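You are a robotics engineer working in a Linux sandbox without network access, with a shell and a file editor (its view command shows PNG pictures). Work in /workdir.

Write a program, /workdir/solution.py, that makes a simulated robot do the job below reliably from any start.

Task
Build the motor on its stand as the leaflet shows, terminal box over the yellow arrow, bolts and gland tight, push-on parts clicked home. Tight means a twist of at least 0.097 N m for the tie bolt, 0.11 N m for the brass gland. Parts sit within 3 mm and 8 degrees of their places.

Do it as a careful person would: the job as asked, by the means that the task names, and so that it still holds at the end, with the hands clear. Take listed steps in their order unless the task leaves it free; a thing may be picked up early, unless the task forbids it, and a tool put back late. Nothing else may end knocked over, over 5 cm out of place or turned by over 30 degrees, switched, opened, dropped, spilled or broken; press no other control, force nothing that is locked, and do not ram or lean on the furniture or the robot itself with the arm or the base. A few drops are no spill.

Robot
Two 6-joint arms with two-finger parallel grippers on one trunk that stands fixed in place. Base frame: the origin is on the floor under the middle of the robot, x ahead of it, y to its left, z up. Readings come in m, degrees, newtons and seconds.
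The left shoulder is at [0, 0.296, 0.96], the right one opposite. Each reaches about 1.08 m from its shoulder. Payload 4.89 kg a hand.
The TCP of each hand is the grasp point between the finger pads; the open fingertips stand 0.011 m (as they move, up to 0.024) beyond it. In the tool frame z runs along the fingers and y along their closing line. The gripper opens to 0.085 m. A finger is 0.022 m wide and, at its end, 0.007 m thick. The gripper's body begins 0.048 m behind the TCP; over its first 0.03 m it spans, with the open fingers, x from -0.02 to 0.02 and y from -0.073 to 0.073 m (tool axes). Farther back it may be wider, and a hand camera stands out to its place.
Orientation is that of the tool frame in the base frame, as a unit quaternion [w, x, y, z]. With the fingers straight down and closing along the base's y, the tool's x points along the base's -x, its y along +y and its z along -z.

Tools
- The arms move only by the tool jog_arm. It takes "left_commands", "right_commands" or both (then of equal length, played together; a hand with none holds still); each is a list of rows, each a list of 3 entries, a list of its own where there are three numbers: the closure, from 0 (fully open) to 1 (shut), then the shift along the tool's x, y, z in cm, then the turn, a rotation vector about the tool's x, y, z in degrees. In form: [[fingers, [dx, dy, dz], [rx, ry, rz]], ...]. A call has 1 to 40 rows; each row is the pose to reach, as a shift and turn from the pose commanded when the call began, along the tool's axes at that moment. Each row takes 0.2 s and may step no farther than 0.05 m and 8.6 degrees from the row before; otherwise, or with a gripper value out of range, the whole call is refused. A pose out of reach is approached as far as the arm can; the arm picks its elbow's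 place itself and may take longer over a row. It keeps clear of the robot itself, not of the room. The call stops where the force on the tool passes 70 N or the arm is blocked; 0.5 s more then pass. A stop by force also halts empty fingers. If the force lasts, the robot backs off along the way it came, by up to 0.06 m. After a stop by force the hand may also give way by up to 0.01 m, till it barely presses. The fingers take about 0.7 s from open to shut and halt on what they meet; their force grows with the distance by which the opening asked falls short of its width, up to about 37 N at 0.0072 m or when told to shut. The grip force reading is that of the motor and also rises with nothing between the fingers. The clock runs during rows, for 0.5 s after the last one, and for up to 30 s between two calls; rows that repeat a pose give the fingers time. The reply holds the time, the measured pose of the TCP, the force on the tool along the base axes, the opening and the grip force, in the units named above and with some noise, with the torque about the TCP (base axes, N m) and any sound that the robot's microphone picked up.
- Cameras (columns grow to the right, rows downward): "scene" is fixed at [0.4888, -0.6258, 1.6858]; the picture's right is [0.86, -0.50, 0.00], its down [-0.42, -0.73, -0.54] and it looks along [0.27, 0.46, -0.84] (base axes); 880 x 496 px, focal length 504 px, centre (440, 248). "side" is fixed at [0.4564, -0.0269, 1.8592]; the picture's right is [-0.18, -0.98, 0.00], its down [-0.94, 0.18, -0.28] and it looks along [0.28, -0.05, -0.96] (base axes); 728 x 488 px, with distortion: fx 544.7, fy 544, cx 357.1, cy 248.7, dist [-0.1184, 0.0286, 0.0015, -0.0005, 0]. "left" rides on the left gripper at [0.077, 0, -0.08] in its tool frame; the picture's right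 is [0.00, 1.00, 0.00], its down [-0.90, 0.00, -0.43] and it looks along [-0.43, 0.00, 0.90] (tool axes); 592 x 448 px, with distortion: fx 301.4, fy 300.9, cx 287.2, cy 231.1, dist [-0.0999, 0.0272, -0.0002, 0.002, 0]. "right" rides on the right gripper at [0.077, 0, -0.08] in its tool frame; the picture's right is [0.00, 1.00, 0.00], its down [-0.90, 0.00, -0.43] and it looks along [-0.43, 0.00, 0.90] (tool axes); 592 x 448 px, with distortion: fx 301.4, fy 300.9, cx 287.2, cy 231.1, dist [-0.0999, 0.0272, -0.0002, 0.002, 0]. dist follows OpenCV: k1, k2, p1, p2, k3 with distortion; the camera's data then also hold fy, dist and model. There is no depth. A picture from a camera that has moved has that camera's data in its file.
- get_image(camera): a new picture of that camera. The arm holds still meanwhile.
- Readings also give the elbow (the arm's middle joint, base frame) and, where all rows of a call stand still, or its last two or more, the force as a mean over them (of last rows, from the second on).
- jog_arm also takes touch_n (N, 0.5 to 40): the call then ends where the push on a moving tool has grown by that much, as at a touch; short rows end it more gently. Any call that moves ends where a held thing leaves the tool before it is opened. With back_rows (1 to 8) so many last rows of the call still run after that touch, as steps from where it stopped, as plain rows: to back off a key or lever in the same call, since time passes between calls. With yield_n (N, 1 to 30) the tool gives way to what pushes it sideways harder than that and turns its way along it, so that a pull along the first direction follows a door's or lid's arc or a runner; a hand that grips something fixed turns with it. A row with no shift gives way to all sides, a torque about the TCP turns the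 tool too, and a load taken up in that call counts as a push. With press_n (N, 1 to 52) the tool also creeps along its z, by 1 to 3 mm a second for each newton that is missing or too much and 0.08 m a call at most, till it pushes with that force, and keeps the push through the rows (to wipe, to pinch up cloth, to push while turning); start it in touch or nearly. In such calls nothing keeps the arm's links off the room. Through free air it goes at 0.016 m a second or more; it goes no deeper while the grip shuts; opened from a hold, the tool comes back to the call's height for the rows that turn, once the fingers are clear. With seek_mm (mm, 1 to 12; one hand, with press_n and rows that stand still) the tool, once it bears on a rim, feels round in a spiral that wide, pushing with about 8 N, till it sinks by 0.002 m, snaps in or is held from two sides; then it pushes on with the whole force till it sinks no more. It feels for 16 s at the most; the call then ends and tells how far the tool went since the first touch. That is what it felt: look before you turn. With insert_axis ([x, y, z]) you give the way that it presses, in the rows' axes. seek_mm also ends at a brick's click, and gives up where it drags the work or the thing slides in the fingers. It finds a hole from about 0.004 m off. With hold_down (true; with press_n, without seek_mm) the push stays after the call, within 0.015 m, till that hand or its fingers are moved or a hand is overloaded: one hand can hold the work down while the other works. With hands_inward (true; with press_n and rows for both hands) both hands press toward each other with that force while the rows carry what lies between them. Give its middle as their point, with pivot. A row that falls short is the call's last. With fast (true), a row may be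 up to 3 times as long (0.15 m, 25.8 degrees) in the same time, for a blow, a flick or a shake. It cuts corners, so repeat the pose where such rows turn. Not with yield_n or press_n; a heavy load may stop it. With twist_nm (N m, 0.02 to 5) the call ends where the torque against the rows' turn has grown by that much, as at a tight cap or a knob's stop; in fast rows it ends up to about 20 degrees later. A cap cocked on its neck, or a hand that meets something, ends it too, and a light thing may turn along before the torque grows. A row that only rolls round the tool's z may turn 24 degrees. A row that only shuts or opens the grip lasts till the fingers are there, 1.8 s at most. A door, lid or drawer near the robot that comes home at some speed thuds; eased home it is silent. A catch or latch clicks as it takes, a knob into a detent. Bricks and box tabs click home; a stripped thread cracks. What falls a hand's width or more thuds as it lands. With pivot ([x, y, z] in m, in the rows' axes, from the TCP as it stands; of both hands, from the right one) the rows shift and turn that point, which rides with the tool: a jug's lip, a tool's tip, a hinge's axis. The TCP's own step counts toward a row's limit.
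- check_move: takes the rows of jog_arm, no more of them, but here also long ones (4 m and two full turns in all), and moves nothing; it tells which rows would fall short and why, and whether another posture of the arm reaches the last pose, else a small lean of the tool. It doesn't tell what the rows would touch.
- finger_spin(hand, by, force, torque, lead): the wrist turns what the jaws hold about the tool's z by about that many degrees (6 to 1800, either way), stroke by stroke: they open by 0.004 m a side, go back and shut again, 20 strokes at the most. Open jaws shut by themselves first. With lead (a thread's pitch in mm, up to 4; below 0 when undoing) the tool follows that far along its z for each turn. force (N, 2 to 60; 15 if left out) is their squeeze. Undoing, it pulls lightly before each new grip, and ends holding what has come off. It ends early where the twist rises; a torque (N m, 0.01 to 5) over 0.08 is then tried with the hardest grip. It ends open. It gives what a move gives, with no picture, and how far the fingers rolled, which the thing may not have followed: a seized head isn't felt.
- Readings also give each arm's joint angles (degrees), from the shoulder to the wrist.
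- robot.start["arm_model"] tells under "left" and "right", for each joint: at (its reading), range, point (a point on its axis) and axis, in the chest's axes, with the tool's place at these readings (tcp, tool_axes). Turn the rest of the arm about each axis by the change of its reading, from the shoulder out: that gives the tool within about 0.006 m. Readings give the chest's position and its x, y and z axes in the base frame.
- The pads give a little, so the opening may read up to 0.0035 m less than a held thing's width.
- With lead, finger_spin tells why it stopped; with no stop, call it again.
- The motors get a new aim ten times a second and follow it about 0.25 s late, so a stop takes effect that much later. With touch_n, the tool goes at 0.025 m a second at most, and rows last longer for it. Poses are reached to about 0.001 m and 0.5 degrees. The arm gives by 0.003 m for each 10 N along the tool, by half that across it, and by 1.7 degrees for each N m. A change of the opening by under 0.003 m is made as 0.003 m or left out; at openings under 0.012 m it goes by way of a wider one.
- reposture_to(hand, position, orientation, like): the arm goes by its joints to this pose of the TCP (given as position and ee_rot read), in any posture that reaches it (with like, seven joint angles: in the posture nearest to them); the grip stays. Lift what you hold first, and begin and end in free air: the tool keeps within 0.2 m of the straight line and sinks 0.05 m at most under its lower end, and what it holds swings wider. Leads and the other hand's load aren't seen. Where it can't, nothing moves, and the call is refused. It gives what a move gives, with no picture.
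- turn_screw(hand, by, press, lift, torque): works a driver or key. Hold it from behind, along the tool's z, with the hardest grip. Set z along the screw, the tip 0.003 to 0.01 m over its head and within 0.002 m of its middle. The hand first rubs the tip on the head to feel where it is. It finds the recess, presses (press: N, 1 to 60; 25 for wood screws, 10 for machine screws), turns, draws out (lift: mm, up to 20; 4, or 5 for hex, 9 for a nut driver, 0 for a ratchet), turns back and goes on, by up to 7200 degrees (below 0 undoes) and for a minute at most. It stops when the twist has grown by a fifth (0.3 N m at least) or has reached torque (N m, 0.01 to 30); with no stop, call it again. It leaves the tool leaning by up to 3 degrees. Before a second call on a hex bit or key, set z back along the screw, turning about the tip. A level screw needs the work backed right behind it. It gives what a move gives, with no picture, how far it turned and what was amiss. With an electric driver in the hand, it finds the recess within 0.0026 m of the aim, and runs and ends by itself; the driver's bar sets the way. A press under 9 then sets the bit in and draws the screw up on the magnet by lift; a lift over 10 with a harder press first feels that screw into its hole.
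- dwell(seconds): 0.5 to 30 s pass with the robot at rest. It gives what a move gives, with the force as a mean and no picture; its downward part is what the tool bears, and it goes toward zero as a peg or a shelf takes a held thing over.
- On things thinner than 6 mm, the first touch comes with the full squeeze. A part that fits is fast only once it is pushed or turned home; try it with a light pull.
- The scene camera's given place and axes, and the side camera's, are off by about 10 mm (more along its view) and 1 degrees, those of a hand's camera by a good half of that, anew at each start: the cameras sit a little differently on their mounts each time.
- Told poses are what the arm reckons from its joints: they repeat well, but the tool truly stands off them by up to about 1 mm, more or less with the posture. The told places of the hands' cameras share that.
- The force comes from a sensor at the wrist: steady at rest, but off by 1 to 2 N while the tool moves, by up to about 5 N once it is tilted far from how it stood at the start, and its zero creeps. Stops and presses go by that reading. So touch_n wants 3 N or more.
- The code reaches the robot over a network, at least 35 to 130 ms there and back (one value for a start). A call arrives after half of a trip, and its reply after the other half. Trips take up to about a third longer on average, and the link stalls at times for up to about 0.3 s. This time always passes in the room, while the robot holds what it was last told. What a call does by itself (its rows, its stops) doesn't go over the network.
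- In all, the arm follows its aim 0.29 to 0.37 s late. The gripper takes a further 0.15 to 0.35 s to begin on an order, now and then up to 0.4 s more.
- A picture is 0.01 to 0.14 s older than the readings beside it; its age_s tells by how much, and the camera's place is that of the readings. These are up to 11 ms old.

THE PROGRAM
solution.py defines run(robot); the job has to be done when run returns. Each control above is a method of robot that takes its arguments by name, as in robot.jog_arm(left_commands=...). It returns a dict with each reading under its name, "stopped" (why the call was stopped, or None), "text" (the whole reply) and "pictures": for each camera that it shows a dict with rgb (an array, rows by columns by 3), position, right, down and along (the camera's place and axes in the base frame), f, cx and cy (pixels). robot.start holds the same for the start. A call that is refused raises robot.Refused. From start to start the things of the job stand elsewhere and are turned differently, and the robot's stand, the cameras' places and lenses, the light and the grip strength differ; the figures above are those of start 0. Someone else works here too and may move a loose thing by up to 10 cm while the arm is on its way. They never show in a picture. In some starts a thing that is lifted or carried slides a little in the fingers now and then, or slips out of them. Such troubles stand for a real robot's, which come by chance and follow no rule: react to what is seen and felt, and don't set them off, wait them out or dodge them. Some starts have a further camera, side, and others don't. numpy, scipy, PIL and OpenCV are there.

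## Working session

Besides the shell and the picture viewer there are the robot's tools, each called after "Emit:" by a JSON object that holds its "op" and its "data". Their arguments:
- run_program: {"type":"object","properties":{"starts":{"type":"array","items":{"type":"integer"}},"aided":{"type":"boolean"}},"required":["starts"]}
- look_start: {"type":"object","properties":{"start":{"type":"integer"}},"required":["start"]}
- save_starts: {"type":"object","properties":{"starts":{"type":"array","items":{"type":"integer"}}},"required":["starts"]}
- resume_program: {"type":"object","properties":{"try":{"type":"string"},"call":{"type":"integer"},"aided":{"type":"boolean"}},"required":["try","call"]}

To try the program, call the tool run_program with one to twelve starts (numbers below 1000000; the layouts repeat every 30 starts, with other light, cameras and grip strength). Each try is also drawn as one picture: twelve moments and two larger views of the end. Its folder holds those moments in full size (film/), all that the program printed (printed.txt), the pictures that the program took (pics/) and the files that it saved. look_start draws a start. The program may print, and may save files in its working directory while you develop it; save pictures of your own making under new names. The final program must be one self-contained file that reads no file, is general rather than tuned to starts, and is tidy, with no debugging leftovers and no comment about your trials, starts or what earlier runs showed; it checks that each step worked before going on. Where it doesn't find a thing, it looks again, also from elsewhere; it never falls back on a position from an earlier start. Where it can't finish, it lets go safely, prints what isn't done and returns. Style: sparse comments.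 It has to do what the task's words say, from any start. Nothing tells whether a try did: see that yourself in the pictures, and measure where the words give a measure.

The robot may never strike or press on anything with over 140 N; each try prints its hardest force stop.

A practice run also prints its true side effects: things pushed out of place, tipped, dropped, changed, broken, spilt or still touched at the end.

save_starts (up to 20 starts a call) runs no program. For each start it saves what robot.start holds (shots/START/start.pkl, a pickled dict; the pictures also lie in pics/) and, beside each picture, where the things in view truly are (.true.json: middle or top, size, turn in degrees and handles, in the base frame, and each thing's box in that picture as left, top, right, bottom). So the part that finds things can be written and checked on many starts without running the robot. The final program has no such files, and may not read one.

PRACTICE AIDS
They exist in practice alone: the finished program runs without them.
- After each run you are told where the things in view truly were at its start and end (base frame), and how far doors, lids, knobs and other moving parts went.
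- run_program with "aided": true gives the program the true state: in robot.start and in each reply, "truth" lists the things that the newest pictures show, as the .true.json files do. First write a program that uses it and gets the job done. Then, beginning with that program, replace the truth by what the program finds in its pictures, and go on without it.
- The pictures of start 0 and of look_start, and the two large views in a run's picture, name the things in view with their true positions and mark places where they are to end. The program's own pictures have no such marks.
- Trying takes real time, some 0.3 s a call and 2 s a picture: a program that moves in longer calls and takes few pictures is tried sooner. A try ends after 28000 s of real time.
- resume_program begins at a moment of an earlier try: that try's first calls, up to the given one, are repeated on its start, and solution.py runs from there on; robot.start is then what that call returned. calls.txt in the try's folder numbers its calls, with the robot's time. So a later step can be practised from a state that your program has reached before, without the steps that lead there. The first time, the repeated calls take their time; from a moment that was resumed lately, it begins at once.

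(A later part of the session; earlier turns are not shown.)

```bash
cd /workdir; cat build.sh; wc -l src/*.py dev/*.py; cat src/00_head.py src/10_solids.py src/20_parts.py
```

```text
#!/bin/bash
cd /workdir; cat src/*.py "$@" > solution.py; python -m py_compile solution.py && wc -l solution.py
    94 src/00_head.py
   178 src/10_solids.py
    96 src/20_parts.py
   190 src/30_vision.py
    71 src/35_calib.py
   191 src/40_hand.py
   313 src/50_find.py
   161 src/60_plan.py
   136 src/70_cell.py
   183 src/75_carry.py
   188 src/80_job.py
    60 dev/base.py
    14 dev/e1.py
    39 dev/e2.py
    51 dev/e3.py
    26 dev/kin.py
    69 dev/log.py
    21 dev/r.py
    19 dev/survey.py
    85 dev/x1.py
  2185 total
"""Builds the small motor on its stand in the order of the leaflet."""
import collections
import functools
import itertools
import operator

import cv2
import numpy as np
from scipy.optimize import least_squares
from scipy.spatial.transform import Rotation

MM = 0.001
X, Y, Z = np.eye(3)
first = operator.itemgetter(0)


class Trouble(Exception):
    """A step did not go as planned."""


# ---------------------------------------------------------------- poses

def turn(axis, degrees):
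    return cv2.Rodrigues(np.asarray(axis, float) * np.radians(degrees))[0]


def frame(position=(0, 0, 0), rotation=None):
    pose = np.eye(4)
    pose[:3, 3] = position
    if rotation is not None:
        pose[:3, :3] = rotation
    return pose


def inverse(pose):
    return frame(-pose[:3, :3].T @ pose[:3, 3], pose[:3, :3].T)


def carry(pose, points):
    return np.asarray(points) @ pose[:3, :3].T + pose[:3, 3]


def shifted(pose, by):
    return frame(pose[:3, 3] + by, pose[:3, :3])


def nudged(pose, step, pivot):
    """The pose turned by the rotation vector step[3:] about pivot and moved by step[:3]."""
    rotation = cv2.Rodrigues(np.array(step[3:], float))[0]
    return frame(pivot + step[:3] - rotation @ pivot, rotation) @ pose


def swung(pose, axis, degrees, pivot):
    return nudged(pose, np.r_[0, 0, 0, np.radians(degrees) * unit(axis)], pivot)


def rotvec(rotation):
    return Rotation.from_matrix(rotation).as_rotvec()


def between(a, b, share):
    rotation = cv2.Rodrigues(share * rotvec(b[:3, :3] @ a[:3, :3].T))[0] @ a[:3, :3]
    return frame(a[:3, 3] + share * (b[:3, 3] - a[:3, 3]), rotation)


def apart(a, b):
    """Distance and angle (degrees) between two poses."""
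    return norm(a[:3, 3] - b[:3, 3]), np.degrees(norm(rotvec(a[:3, :3].T @ b[:3, :3])))


def norm(v):
    return np.linalg.norm(v, axis=-1)


def unit(v):
    v = np.asarray(v, float)
    return v / np.maximum(norm(v), 1e-12)[..., None]


def angle(a, b):
    return np.degrees(np.arccos(np.clip(unit(a) @ unit(b), -1, 1)))


def heading(v):
    return np.degrees(np.arctan2(v[1], v[0]))


def wrapped(degrees, period=360):
    return (degrees + period / 2) % period - period / 2


def polar(radius, degrees):
    return radius * np.array([np.cos(np.radians(degrees)), np.sin(np.radians(degrees))])


# ---------------------------------------------------------------- solids (given in mm)

SKIN = 0.4 * MM
# Brightness, red and blue as logarithms against the bench top's colour, then how much each of them varies.
PAINTS = {
    'bench': (-0.05, 0, 0, 0.25, 0.05, 0.05), 'grey': (0.15, 0.16, 0.16, 0.22, 0.04, 0.04),
    'iron': (-0.1, 0.23, 0.09, 0.3, 0.04, 0.04), 'steel': (0, 0.13, 0.13, 0.5, 0.07, 0.07),
    'white': (0.5, 0.19, 0.11, 0.17, 0.045, 0.05), 'dark': (-0.65, 0.17, 0.16, 0.25, 0.05, 0.06),
    'blue': (-0.2, -0.1, 0.42, 0.5, 0.22, 0.13), 'green': (-0.05, -0.38, -0.22, 0.3, 0.1, 0.07),
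    'red': (0, 0.8, 0.02, 0.3, 0.2, 0.1), 'orange': (0.1, 0.6, -0.33, 0.3, 0.15, 0.14),
    'brass': (0.25, 0.24, -0.22, 0.35, 0.07, 0.13),
}
PAINT_NAMES, PAINT_TABLE = list(PAINTS), np.array(list(PAINTS.values()))


def segment(a, b):
    """Points and tangents along a straight edge, each standing for about 2 mm of it."""
    a, b = np.array(a, float), np.array(b, float)
    count = max(1, round(norm(b - a) / 2))
    points = a + (np.arange(count)[:, None] + 0.5) / count * (b - a)
    return np.hstack([points * MM, np.tile(unit(b - a), (count, 1))])


def outline(corners, z):
    return np.vstack([segment((*a, z), (*b, z)) for a, b in zip(corners, np.roll(corners, -1, 0))])


def circle(radius, z, at=(0, 0)):
    a = np.linspace(0, 2 * np.pi, max(12, round(np.pi * radius)), endpoint=False)
    c, s = np.cos(a), np.sin(a)
    return np.c_[(at[0] + radius * c) * MM, (at[1] + radius * s) * MM, 0 * a + z * MM, -s, c, 0 * a]


def rectangle(x0, x1, y0, y1):
    return np.array([(x0, y0), (x1, y0), (x1, y1), (x0, y1)], float)


def hexagon(flats, at=(0, 0)):
    return np.array([polar(flats / np.sqrt(3), 60 * k) for k in range(6)]) + at


def turned(corners, degrees):
    return np.asarray(corners, float) @ turn(Z, degrees)[:2, :2].T


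def slab(start, step, low, high):
    step = np.where(np.abs(step) < 1e-9, 1e-9, step)
    a, b = (low - start) / step, (high - start) / step
    return np.maximum(np.minimum(a, b), 0), np.minimum(np.maximum(a, b), 1)


def corner_distance(side, end):
    return np.hypot(np.maximum(side, 0), np.maximum(end, 0)) + np.minimum(np.maximum(side, end), 0)


class Round:
    """A cylinder or tube along z. Of its edges, 't' is the top, 'b' the bottom, 'i' the bore, 's' the sides."""

    def __init__(self, radius, z0, z1, bore=0, at=(0, 0), edges='tbis', paint='steel'):
        self.radius, self.z0, self.z1, self.bore = radius * MM, z0 * MM, z1 * MM, bore * MM
        self.at, self.paint = np.array(at) * MM, paint
        rims = (('t', radius, z1), ('b', radius, z0), ('i', bore, z1))
        self.lines = [circle(r, z, at) for key, r, z in rims if key in edges and r]
        self.side = segment((0, 0, z0), (0, 0, z1)) if 's' in edges else None
        self.hull = np.array([(*(polar(radius, a) + at), z) for a in range(0, 360, 15) for z in (z0, z1)]) * MM

    def contours(self, eye):
        towards = eye[:2] - self.at
        if self.side is None or norm(towards) < 1.05 * self.radius:
            return []
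        half = np.degrees(np.arccos(self.radius / norm(towards)))
        return [self.side + np.r_[self.at + polar(self.radius, heading(towards) + sign * half), 0, 0, 0, 0]
                for sign in (-1, 1)]

    def distance(self, points):
        rho = np.hypot(points[..., 0] - self.at[0], points[..., 1] - self.at[1])
        side = np.maximum(rho - self.radius, self.bore - rho) if self.bore else rho - self.radius
        return corner_distance(side, np.maximum(self.z0 - points[..., 2], points[..., 2] - self.z1))

    def hides(self, eye, points):
        step, start = points - eye, eye[:2] - self.at
        a = step[:, 0] ** 2 + step[:, 1] ** 2 + 1e-12
        middle = -(step[:, :2] @ start) / a

        def half(radius):
            return np.sqrt(np.maximum(middle ** 2 - (start @ start - radius ** 2) / a, 0))

        enter, leave = slab(eye[2], step[:, 2], self.z0 + SKIN, self.z1 - SKIN)
        outer = half(self.radius - SKIN)
        enter, leave = np.maximum(enter, middle - outer), np.minimum(leave, middle + outer)
        if not self.bore:
            return enter < leave
        inner = half(self.bore + SKIN)
        return (enter < leave) & ((enter < middle - inner) | (leave > middle + inner))

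    def surface(self, spacing):
        """Points with outward normals."""
        rows = []
        heights = np.linspace(self.z0, self.z1, int((self.z1 - self.z0) / spacing) + 2)
        radii = np.linspace(self.bore, self.radius, int((self.radius - self.bore) / spacing) + 2)
        rings = [(self.radius, z, 1, 0) for z in heights]
        rings += [(r, z, 0, up) for r in (radii[1:] + radii[:-1]) / 2 for z, up in ((self.z0, -1), (self.z1, 1))]
        for r, z, out, up in rings:
            a = np.linspace(0, 2 * np.pi, max(6, int(2 * np.pi * r / spacing)), endpoint=False)
            c, s = np.cos(a), np.sin(a)
            rows.append(np.c_[self.at[0] + r * c, self.at[1] + r * s, 0 * a + z, out * c, out * s, 0 * a + up])
        return np.vstack(rows)


class Prism:
    """A convex outline (anticlockwise) raised along z; edges as for Round."""

    def __init__(self, corners, z0, z1, edges='tbs', paint='steel'):
        corners = np.array(corners, float)
        self.corners, self.z0, self.z1, self.paint = corners * MM, z0 * MM, z1 * MM, paint
        along = unit(np.roll(corners, -1, 0) - corners)
        self.normals = np.c_[along[:, 1], -along[:, 0]]
        self.offsets = (self.normals * self.corners).sum(1)
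        self.hull = np.array([(*corner, z) for corner in corners for z in (z0, z1)]) * MM
        self.lines = [outline(corners, z) for key, z in (('t', z1), ('b', z0)) if key in edges]
        if 's' in edges:
            self.lines += [segment((*c, z0), (*c, z1)) for c in corners]

    def contours(self, eye):
        return []

    def distance(self, points):
        side = (points[..., :2] @ self.normals.T - self.offsets).max(-1)
        return corner_distance(side, np.maximum(self.z0 - points[..., 2], points[..., 2] - self.z1))

    def hides(self, eye, points):
        step = points - eye
        enter, leave = slab(eye[2], step[:, 2], self.z0 + SKIN, self.z1 - SKIN)
        a, b = slab(self.normals @ eye[:2], step[:, :2] @ self.normals.T, -10.0, self.offsets - SKIN)
        return np.maximum(enter, a.max(1)) < np.minimum(leave, b.min(1))

    def surface(self, spacing):
        rows = []
        heights = np.linspace(self.z0, self.z1, int((self.z1 - self.z0) / spacing) + 2)
        for a, b, normal in zip(self.corners, np.roll(self.corners, -1, 0), self.normals):
            line = np.linspace(a, b, int(norm(b - a) / spacing) + 1, endpoint=False)
            rows += [np.c_[line, np.tile((z, *normal, 0), (len(line), 1))] for z in heights]
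        low, high = self.corners.min(0), self.corners.max(0)
        grid = np.meshgrid(*(np.linspace(a, b, int((b - a) / spacing) + 3)[1:-1] for a, b in zip(low, high)))
        grid = np.dstack(grid).reshape(-1, 2)
        grid = grid[(grid @ self.normals.T < self.offsets).all(1)]
        rows += [np.c_[grid, np.tile((z, 0, 0, up), (len(grid), 1))] for z, up in ((self.z0, -1), (self.z1, 1))]
        return np.vstack(rows)


class Shape:
    """Solids and further visible lines of one rigid thing."""

    def __init__(self, solids, lines=(), spacing=4 * MM):
        self.solids = solids
        self.lines = [line for solid in solids for line in solid.lines] + list(lines)
        skins = [solid.surface(spacing) for solid in solids]
        paints = np.concatenate([[PAINT_NAMES.index(solid.paint)] * len(skin) for solid, skin in zip(solids, skins)])
        skin = np.vstack(skins)
        outside = self.distance(skin[:, :3] + 0.5 * MM * skin[:, 3:]) > -0.1 * MM
        self.points, self.normals, self.paints = skin[outside, :3], skin[outside, 3:], paints[outside]
        self.middle = (self.points.min(0) + self.points.max(0)) / 2
        self.reach = norm(self.points - self.middle).max()

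    def dense(self):
        return np.vstack([solid.surface(1.3 * MM)[:, :3] for solid in self.solids])

    def distance(self, points):
        return np.min([solid.distance(points) for solid in self.solids], 0)

    def hides(self, eye, points):
        return np.any([solid.hides(eye, points) for solid in self.solids], 0)

    def edges(self, eye):
        return self.lines + [line for solid in self.solids for line in solid.contours(eye)]


# ---------------------------------------------------------------- the parts, each upright with its foot at z = 0

QUARTERS = (0, 90, 180, 270)
EARS = [polar(50, 45 + a) for a in QUARTERS]
BOX, BOSS, CUP = (0, -80), (40, -80), (-74, 0)
RACK = [(91, 34.5 - 48 * k) for k in range(4)]
PEGS = {'bearing': (-94, 112), 'second bearing': (-94, 52), 'washer': (-94, -8), 'seal': (-94, -63), 'collar': (35, 30)}
HOLDER = (75, 105)


def stator_shape():
    fins = [a + b for a in QUARTERS for b in (-28, -17, -5.6, 5.6, 17, 28)]
    comb = [(38, -21), (47.5, -25.5), (53.5, -6), (53.5, 6), (47.5, 25.5), (38, 21)]
    rim = np.vstack([circle(43, 80), circle(39.6, 80)])
    rim = rim[np.abs(wrapped(np.degrees(np.arctan2(rim[:, 1], rim[:, 0])) - 45, 90)) > 6]
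    lines = [rim, np.vstack([segment((*polar(44, a), 77), (*polar(53.5, a), 77)) for a in fins])]
    lines += [circle(32.5, 76), outline(rectangle(-16.5, 16.5, -12, 12) + BOX, 48)]
    solids = [Round(43, 0, 80, 39.6, edges='', paint='blue'), Round(39.6, 10, 66, 23, edges='', paint='dark'),
              Round(33, 66, 76, 26, edges='', paint='orange'),
              Prism(rectangle(-22, 22, -18, 18) + BOX, 0, 43, paint='blue'),
              Prism(rectangle(-18.5, 18.5, -14.5, 14.5) + BOX, 43, 48, edges='t', paint='blue'),
              Prism(rectangle(-12, 12, -63, -53), 0, 36, edges='', paint='blue'),
              Round(11.5, 0, 49, 8.3, BOSS, paint='blue'), Round(17.3, 2, 33.5, 15.5, CUP, paint='dark')]
    solids += [Prism(turned(comb, a), 3, 77, edges='', paint='blue') for a in QUARTERS]
    return Shape(solids, lines)


def shield_shape():
    ear = [(38, -14), (58, -6), (58, 6), (38, 14)]
    edge = [(43, -13), (58, -6), (58, 6), (43, 13)] + [polar(45, a) for a in (30, 45, 60)]
    solids = [Round(45, 0, 12, edges='', paint='blue'), Round(21, 12, 25.5, 6.5, edges='tis', paint='blue')]
    solids += [Prism(turned(ear, 45 + a), 0, 12, edges='', paint='blue') for a in QUARTERS]
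    lines = [outline(np.vstack([turned(edge, 45 + a) for a in QUARTERS]), 12)]
    return Shape(solids, lines + [circle(3.5, 12, at) for at in EARS])


def fan_shape():
    blades = [Prism(turned(rectangle(12, 41, -0.7, 0.7), 40 * k), 2, 14, edges='', paint='white') for k in range(9)]
    return Shape([Round(42, 0, 2, edges='t', paint='white'), Round(12, 2, 27, 5.8, edges='tis', paint='white')] + blades)


def ring_shape(radius, height, bore, paint):
    return Shape([Round(radius, 0, height, bore, paint=paint)], (), 2.5 * MM)


SHAPES = {
    'stand': Shape(
        [Prism(rectangle(-74.5, 74.5, -74.5, 74.5), 0, 10, edges='t', paint='iron'),
         Prism([(0, -74), (12, -60.5), (-12, -60.5)], 9.5, 10.2, edges='t', paint='brass'),
         Round(58, 10, 35, 25, edges='tis', paint='iron')]
        + [Round(3.2, 35, 42, at=(x, 0), edges='s') for x in (-50, 50)]
        + [Round(5, 10, 14, at=(x, y), edges='t') for x in (-65, 65) for y in (-65, 65)], (), 8 * MM),
    'tray': Shape(
        [Prism(rectangle(-128, 120, -150, 147), 0, 10, edges='t', paint='grey'), Round(20, 10, 55, 6, HOLDER),
         Prism(rectangle(79, 103, -128, 48), 10, 50)]
        + [Round(6, 10, 22, at=at, edges='') for at in PEGS.values()],
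        [circle(4.2, 50, at) for at in RACK], 8 * MM),
    'flange': Shape(
        [Round(60, 0, 8, edges='t', paint='blue'), Round(21, 8, 20, 16.5, edges='tis', paint='blue'),
         Round(39.5, 8, 12, 36.5, edges='ti', paint='blue')]
        + [Round(5.1, 8, 16.6, 3, at, edges='ts', paint='blue') for at in EARS],
        [circle(4, 8, polar(50, a)) for a in QUARTERS] + [circle(8, 12.6)]),
    'bearing': Shape([Round(16, 0, 10, 13.5), Round(13.5, 0, 10, 8.3, edges='i', paint='red'),
                      Round(8.3, 0, 10, 5.9, edges='i')], (), 2.5 * MM),
    'stator': stator_shape(),
    'rotor': Shape([Round(4, 0, 20, edges='bs'), Round(5, 20, 47, edges='s'), Round(20.5, 47, 96.5, edges='tb'),
                    Round(22, 51, 93), Round(7, 96.5, 110, edges='ts'), Round(5, 110, 175, edges='ts')]),
    'washer': ring_shape(15, 4, 6, 'dark'),
    'shield': shield_shape(),
    'bolt': Shape([Round(2.7, 0, 85, edges='bs'), Prism(hexagon(13), 85, 99)], (), 3 * MM),
    'capacitor': Shape([Round(15, 0, 36, edges='tbs', paint='white'), Round(15, 36, 48, edges='ts', paint='dark'),
                        Round(15, 48, 56, edges='ts', paint='white')]),
    'block': Shape([Prism(rectangle(-16, 16, -11, 11), 0, 34, paint='orange')]
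                   + [Round(2.5, 33.5, 34.3, at=(x, y), edges='t', paint='brass') for x in (-10, 0, 10) for y in (-5, 5)],
                   (), 3 * MM),
    'gland': Shape([Round(7.2, 0, 9, edges='bs', paint='brass'), Prism(hexagon(20), 9, 21, paint='brass'),
                    Round(8.8, 21, 27, edges='ts', paint='brass'), Round(5.2, 27, 31, edges='t', paint='brass')], (), 2.5 * MM),
    'lid': Shape([Prism(rectangle(-22, 22, -18, 18), 0, 22, paint='dark')], [outline(rectangle(-19, 19, -15, 15), 0)], 3 * MM),
    'seal': ring_shape(11, 8, 6, 'green'),
    'fan': fan_shape(),
    'collar': ring_shape(9.3, 8, 5.8, 'red'),
    'cowl': Shape([Round(61, 0, 66, edges='tbs', paint='blue'), Round(56, 66, 71.5, edges='t', paint='blue'),
                   Round(16.6, 71.5, 87, edges='ts', paint='blue')], [circle(r, 71.5) for r in (32, 34.5, 48.7)], 6 * MM),
}

# The turn about its axis after which a thing is the same again (0: round), and the ways in which it may lie.
UP, OVER, SIDE, END = np.eye(3), turn(X, 180), turn(X, 90), turn(Y, 90)
PERIODS = {'stand': 360, 'tray': 360, 'stator': 360, 'flange': 90, 'shield': 90, 'block': 180, 'lid': 180,
           'gland': 60, 'bolt': 60}
RESTS = {'rotor': (UP, SIDE), 'bolt': (SIDE,), 'capacitor': (UP, SIDE, OVER), 'gland': (UP, SIDE),
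         'block': (UP, SIDE, END, OVER), 'lid': (UP, SIDE, END), 'seal': (UP, SIDE), 'collar': (UP, SIDE)}
LEVEL = ('stand', 'tray', 'stator', 'flange', 'shield', 'cowl')
# The solid by which each kind is best spotted.
CORES = {kind: shape.solids[{'stator': 2, 'bearing': 1, 'rotor': 2, 'gland': 1, 'bolt': 1}.get(kind, 0)] for kind, shape in SHAPES.items()}
CORES['capacitor'] = Round(15, 0, 56, paint='white')
```

```bash
cd /workdir; cat src/30_vision.py src/35_calib.py
```

```text
# ---------------------------------------------------------------- the hand

MOUNT = frame((0.0769, 0, -0.08), turn(Y, -25.45) @ np.c_[Y, -X, Z])
SIDEWAYS = frame(rotation=np.c_[Y, Z, X])


def tip_depth(opening):
    """How far the fingertips stand beyond the TCP."""
    return (np.sqrt(57.15 ** 2 - (opening / MM / 2 - 4.9) ** 2) - 31.9) * MM


@functools.cache
def hand_solids(width):
    """Both fingers, opened to that many mm, and the body: outlines in the tool's (y, z), raised along its x."""
    y, z = width / 2, tip_depth(width * MM) / MM
    finger = [(rectangle(y, y + 7, z - 37, z), 11), (rectangle(y + 7, y + 12.5, z - 37, z - 6.5), 8),
              ([(y + 1, z - 37), (6, -72), (20, -76), (y + 14, z - 37)], 19),
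              ([(y + 10, z - 37), (y / 4 + 46, 1.3 * z - 104), (y / 4 + 60, 1.3 * z - 102), (y + 30, z - 43)], 15)]
    fingers = []
    for corners, half in finger:
        corners = np.array(corners, float)
        fingers += [Prism(corners, -half, half, edges=''), Prism(corners[::-1] * (-1, 1), -half, half, edges='')]
    body = [Prism([(-42, -100), (42, -100), (42, -78), (22, -48), (-22, -48), (-42, -78)], -20, 20, edges=''),
            Prism(rectangle(-34, 34, -190, -99), -38, 38, edges=''),
            Prism(rectangle(-16, 16, -122, -82), -58, -30, edges=''),
            Prism(rectangle(-17, 17, -118, -80), 62, 101, edges='')]
    return fingers, body


@functools.cache
def hand_points(width):
    """Points on the fingers' ends and on the rest of the hand, in the tool's frame."""
    fingers, body = hand_solids(width)
    return [carry(SIDEWAYS, Shape(solids, (), spacing).points).astype(np.float32)
            for solids, spacing in ((fingers[:4], 4.5 * MM), (fingers[4:] + body, 13 * MM))]


# ---------------------------------------------------------------- pictures

class View:
    """One picture of a hand's camera, placed by the tool's pose and the hand's present calibration."""

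    def __init__(self, picture, hand):
        self.rgb, self.hand, self.opening = picture['rgb'], hand, hand.opening
        self.focal = np.array([picture['f'], picture.get('fy', picture['f'])])
        self.centre = np.array([picture['cx'], picture['cy']])
        self.dist = np.array(picture.get('dist', np.zeros(5)), float)
        axes = Rotation.from_matrix(np.c_[picture['right'], picture['down'], picture['along']]).as_matrix()
        self.tool, self.odd = frame(hand.pose[:3, 3], axes @ MOUNT[:3, :3].T), None
        self.fingers = hand_solids(round(hand.opening / MM))[0]
        self.held = [(hand.load.shape, self.tool @ hand.grip)] if hand.load else []
        smooth = cv2.GaussianBlur(np.sqrt(self.rgb.astype(np.float32) + 6) * 20, (0, 0), 0.6)
        gx, gy = (cv2.Scharr(smooth, -1, *d, scale=1 / 32) for d in ((1, 0), (0, 1)))
        self.tensor = np.dstack([(gx * gx).mean(2), (gx * gy).mean(2), (gy * gy).mean(2)])

    @property
    def pose(self):
        return self.tool @ self.hand.mount

    def project(self, points):
        local = carry(inverse(self.pose), points)
        depth = np.maximum(local[..., 2], 1e-3)
        x, y = np.clip(local[..., 0] / depth, -3, 3), np.clip(local[..., 1] / depth, -3, 3)
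        k1, k2, p1, p2, _ = self.dist
        r2 = x * x + y * y
        scale = 1 + r2 * (k1 + k2 * r2)
        bent = x * scale + 2 * p1 * x * y + p2 * (r2 + 2 * x * x), y * scale + p1 * (r2 + 2 * y * y) + 2 * p2 * x * y
        return np.stack(bent, -1) * self.focal + self.centre

    def directions(self, pixels):
        """Rays in the camera's own axes, with z = 1."""
        seen = ((np.asarray(pixels, float) - self.centre) / self.focal).reshape(-1, 1, 2)
        flat = cv2.undistortPoints(seen, np.eye(3), self.dist).reshape(-1, 2)
        return np.c_[flat, np.ones(len(flat))]

    def on_level(self, pixels, z):
        rays, eye = self.directions(pixels) @ self.pose[:3, :3].T, self.pose[:3, 3]
        return eye + rays * ((z - eye[2]) / np.minimum(rays[:, 2], -1e-3))[:, None]

    def inside(self, pixels, margin=3):
        size = np.array(self.rgb.shape[1::-1])
        return ((pixels > margin) & (pixels < size - 1 - margin)).all(-1)

    def sees(self, points, others=()):
        """Which points are in the picture, hidden neither by the fingers nor by others: (shape, pose) each."""
        eye = self.pose[:3, 3]
        seen = self.inside(self.project(points))
        back = inverse(self.tool @ SIDEWAYS)
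        for solid in self.fingers:
            seen &= ~solid.hides(carry(back, eye), carry(back, points))
        for shape, pose in [*others, *self.held]:
            way, offset = points - eye, carry(pose, shape.middle) - eye
            share = np.clip(way @ offset / (way * way).sum(1), 0, 1)
            near = seen & (norm(way * share[:, None] - offset) < shape.reach)
            if near.any():
                back = inverse(pose)
                seen[near] = ~shape.hides(carry(back, eye), carry(back, points[near]))
        return seen

    def sample(self, image, pixels, mode=cv2.INTER_LINEAR):
        flat = pixels.astype(np.float32).reshape(-1, 2)
        padded = np.pad(flat, ((0, -len(flat) % 1024 + 1024), (0, 0))).reshape(-1, 1024, 2)
        values = cv2.remap(image, padded, None, mode)
        return values.reshape(-1, *image.shape[2:])[:len(flat)].reshape(*pixels.shape[:-1], *image.shape[2:])

    def edge_strength(self, pixels, normals):
        """Contrast across a line, less the contrast along it."""
        xx, xy, yy = np.moveaxis(self.sample(self.tensor, pixels), -1, 0)
        across = xx * normals[..., 0] ** 2 + 2 * xy * normals[..., 0] * normals[..., 1] + yy * normals[..., 1] ** 2
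        along = xx + yy - across
        return np.maximum(np.sqrt(np.maximum(across, 0)) - 0.7 * np.sqrt(np.maximum(along, 0)), 0)


def edge_marks(shape, pose, view, others=()):
    """Visible edge points: place, pixel, normal in the picture, pixels per metre along that normal, weight."""
    eye = carry(inverse(pose), view.pose[:3, 3])
    marks = np.vstack(shape.edges(eye))
    marks = marks[~shape.hides(eye, marks[:, :3])]
    marks = marks[view.sees(carry(pose, marks[:, :3]), others)]
    points = carry(pose, marks[:, :3])
    pixels = view.project(points)
    slopes = np.stack([view.project(points + 1e-4 * axis) - pixels for axis in (X, Y, Z)], -1) / 1e-4
    along = np.einsum('nij,nj->ni', slopes, marks[:, 3:] @ pose[:3, :3].T)
    normals = unit(along[:, ::-1] * (1, -1))
    return points, pixels, normals, np.einsum('nij,ni->nj', slopes, normals), np.minimum(norm(along) * MM, 2)


def fit(shape, pose, views, spread, others=(), search=True, axes=np.eye(3)):
    """Lays a shape's edges on the pictures. spread: how far the pose may be off along the axes (mm) and about them
    (degrees). Returns the pose, the share of edges met and their whole length in pixels."""
    spread = np.maximum(np.array(spread, float) * np.repeat([MM, np.pi / 180], 3), 1e-7)
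    random, moved, met = np.random.default_rng(0), np.zeros(6), 0.0
    for scale in ((1, 0.4, 0.15) if search else ()) + (0, 0, 0):
        pivot = carry(pose, shape.middle)
        marks = [edge_marks(shape, pose, view, others) for view in views]
        points, _, _, slopes, weights = (np.concatenate(column) for column in zip(*marks))
        if weights.sum() < 8:
            return pose, 0.0, 0.0
        rows = np.c_[slopes @ axes, np.cross(points - pivot, slopes) @ axes]
        span = int(np.clip(np.percentile(norm(rows * spread), 90) * scale * 1.5 + 3, 3, 45))
        offsets = np.arange(-span, span + 0.1, 0.5)
        strength = np.vstack([view.edge_strength(pixels[:, None] + offsets[:, None] * normals[:, None], normals[:, None])
                              for view, (_, pixels, normals, _, _) in zip(views, marks)])
        if scale:
            step = best_step(rows, strength, weights, spread * scale, random)
        else:
            step, met = settle_step(rows, strength, weights, offsets, spread, moved)
        pose, moved = nudged(pose, np.r_[axes @ step[:3], axes @ step[3:]], pivot), moved + step
    return pose, met, weights.sum()


def best_step(rows, strength, weights, spread, random):
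    keep = slice(None, None, len(rows) // 400 + 1)
    rows, strength, weights = rows[keep], strength[keep], weights[keep]
    merit, size = strength / (strength + 6), strength.shape[1]
    blurs = {}

    def scores(steps, blur):
        if blur not in blurs:
            blurs[blur] = cv2.GaussianBlur(merit, (8 * blur + 1, 1), blur).ravel()
        index = np.clip((2 * steps @ rows.T + size / 2).astype(int), 0, size - 1)
        return blurs[blur][index + size * np.arange(len(rows))] @ weights

    steps = np.vstack([np.zeros(6), random.uniform(-1, 1, (900, 6)) * spread])
    for width, blur in ((0.15, 1 + size // 30), (0.07, 1 + size // 60), (0.03, 1)):
        best = steps[np.argsort(-scores(steps, blur))[:12]]
        steps = np.vstack([best, np.repeat(best, 35, 0) + random.normal(size=(420, 6)) * width * spread])
    return steps[np.argmax(scores(steps, 1))]


def edge_peaks(strength, offsets):
    """Offset and height of the best edge near each mark."""
    inner = strength[:, 1:-1]
    peaks = (inner >= strength[:, :-2]) & (inner > strength[:, 2:])
    index = np.argmax(peaks * np.sqrt(inner) * np.exp(-offsets[1:-1] ** 2 / 6), 1)
    every = np.arange(len(index))
    a, b, c = (strength[every, index + k] for k in range(3))
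    found = peaks[every, index]
    return (offsets[index + 1] + 0.25 * (a - c) / np.minimum(a - 2 * b + c, -1e-6)) * found, b * found


def settle_step(rows, strength, weights, offsets, spread, moved):
    errors, height = edge_peaks(strength, offsets)
    step = np.zeros(6)
    for _ in range(4):
        trust = weights * height / (height + 6) / (1 + ((errors - rows @ step) / 0.7) ** 2) * 0.2
        step = np.linalg.solve((rows.T * trust) @ rows + np.diag(spread ** -2), (rows.T * trust) @ errors - moved / spread ** 2)
    return step, np.average((np.abs(errors - rows @ step) < 1.2) & (height > 2.5), weights=weights)



# ---------------------------------------------------------------- where a hand's camera truly sits

def matched_rays(views):
    """Pairs of rays to the same spot: both views' numbers and both rays."""
    sift, features, pairs = cv2.SIFT_create(contrastThreshold=0.012, enable_precise_upscale=True), [], []
    for view in views:
        keys, words = sift.detectAndCompute(cv2.cvtColor(view.rgb, cv2.COLOR_RGB2GRAY), None)
        pixels = np.array([key.pt for key in keys])
        features.append((pixels, view.directions(pixels), np.sqrt(words / words.sum(1, keepdims=True))))
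    for (i, a), (j, b) in itertools.combinations(enumerate(features), 2):
        for best, second in cv2.BFMatcher().knnMatch(a[2], b[2], k=2):
            if best.distance < 0.8 * second.distance and norm(a[0][best.queryIdx] - b[0][best.trainIdx]) > 4:
                pairs.append((i, j, a[1][best.queryIdx], b[1][best.trainIdx]))
    return [np.array(column) for column in zip(*pairs)]


def finger_edges(opening):
    """Points and tangents on the clear edges of both fingertips, in the tool's frame."""
    y, z = opening / MM / 2, tip_depth(opening) / MM
    ends = [((11, 1.43, -36), (11, 1.43, -6)), ((11, 6.6, -36), (11, 6.6, -6)), ((11, 2, -37.5), (11, 7, -37.5)),
            ((-11, 0.1, -34), (-11, 0.1, -5)), ((-7, 0.1, 0), (7, 0.1, 0)), ((10, 1, -2.15), (10, 7, -2.15))]
    edges = np.vstack([segment(np.add(a, (0, y, z)), np.add(b, (0, y, z))) for a, b in ends])
    return np.vstack([edges, edges * (1, -1, 1, 1, -1, 1)])


def calibrate(hand, views):
    """Sets hand.mount so that matched rays meet and the fingers lie where the pictures show them."""
    i, j, a, b = matched_rays(views)
    tools, edges = np.array([view.tool for view in views]), finger_edges(views[0].opening)
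    spread = np.repeat([6 * MM, 0.012], 3)

    def place(step):
        hand.mount = MOUNT @ nudged(np.eye(4), step, np.zeros(3))

    def ray_gaps(step, keep):
        place(step)
        one, two = (tools @ hand.mount)[i[keep]], (tools @ hand.mount)[j[keep]]
        base = one[:, :3, 3] - two[:, :3, 3]
        ray, other = np.einsum('nij,nj->ni', one[:, :3, :3], a[keep]), np.einsum('nij,nj->ni', two[:, :3, :3], b[keep])
        slopes = [np.einsum('nij,ni->nj', camera[:, :3, :2], np.cross(base, r)) for camera, r in ((one, other), (two, ray))]
        return views[0].focal[0] * (ray * np.cross(base, other)).sum(1) / norm(np.hstack(slopes))

    def fingers(step, along=0.0):
        place(step)
        return views[0].project(carry(views[0].tool, edges[:, :3] + along * edges[:, 3:]))

    def finger_strength(step, span):
        offsets, pixels = np.arange(-span, span + 0.1, 0.5), fingers(step)
        normals = unit((fingers(step, 1e-4) - pixels)[:, ::-1] * (1, -1))
        probes = pixels[:, None] + offsets[:, None] * normals[:, None]
        return pixels, normals, offsets, np.median([view.edge_strength(probes, normals[:, None]) for view in views], 0)

    def solve(gaps, step, scale):
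        return least_squares(lambda s: np.r_[gaps(s), 0.3 * s / spread], step, loss='cauchy', f_scale=scale, x_scale=MM).x

    step = np.zeros(6)
    for gate, scale in ((15, 3), (5, 1), (2, 0.4)):
        keep = np.abs(ray_gaps(step, slice(None))) < gate
        step = solve(lambda s: ray_gaps(s, keep), step, scale)
    for reach, span in ((12, 60), (4, 20), (1, 6)):
        pixels, normals, _, strength = finger_strength(step, span)
        rows = np.array([((fingers(step + 1e-4 * axis) - pixels) * normals).sum(1) / 1e-4 for axis in np.eye(6)]).T
        step += best_step(rows, strength, np.ones(len(rows)), np.repeat([reach * MM, 0], 3), np.random.default_rng(0))
    for _ in range(2):
        pixels, normals, offsets, strength = finger_strength(step, 3)
        errors, height = edge_peaks(strength, offsets)
        trust = 2 * height / (height + 6)
        step = solve(lambda s: np.r_[ray_gaps(s, keep), trust * (((fingers(s) - pixels) * normals).sum(1) - errors)], step, 0.4)
    place(step)
```

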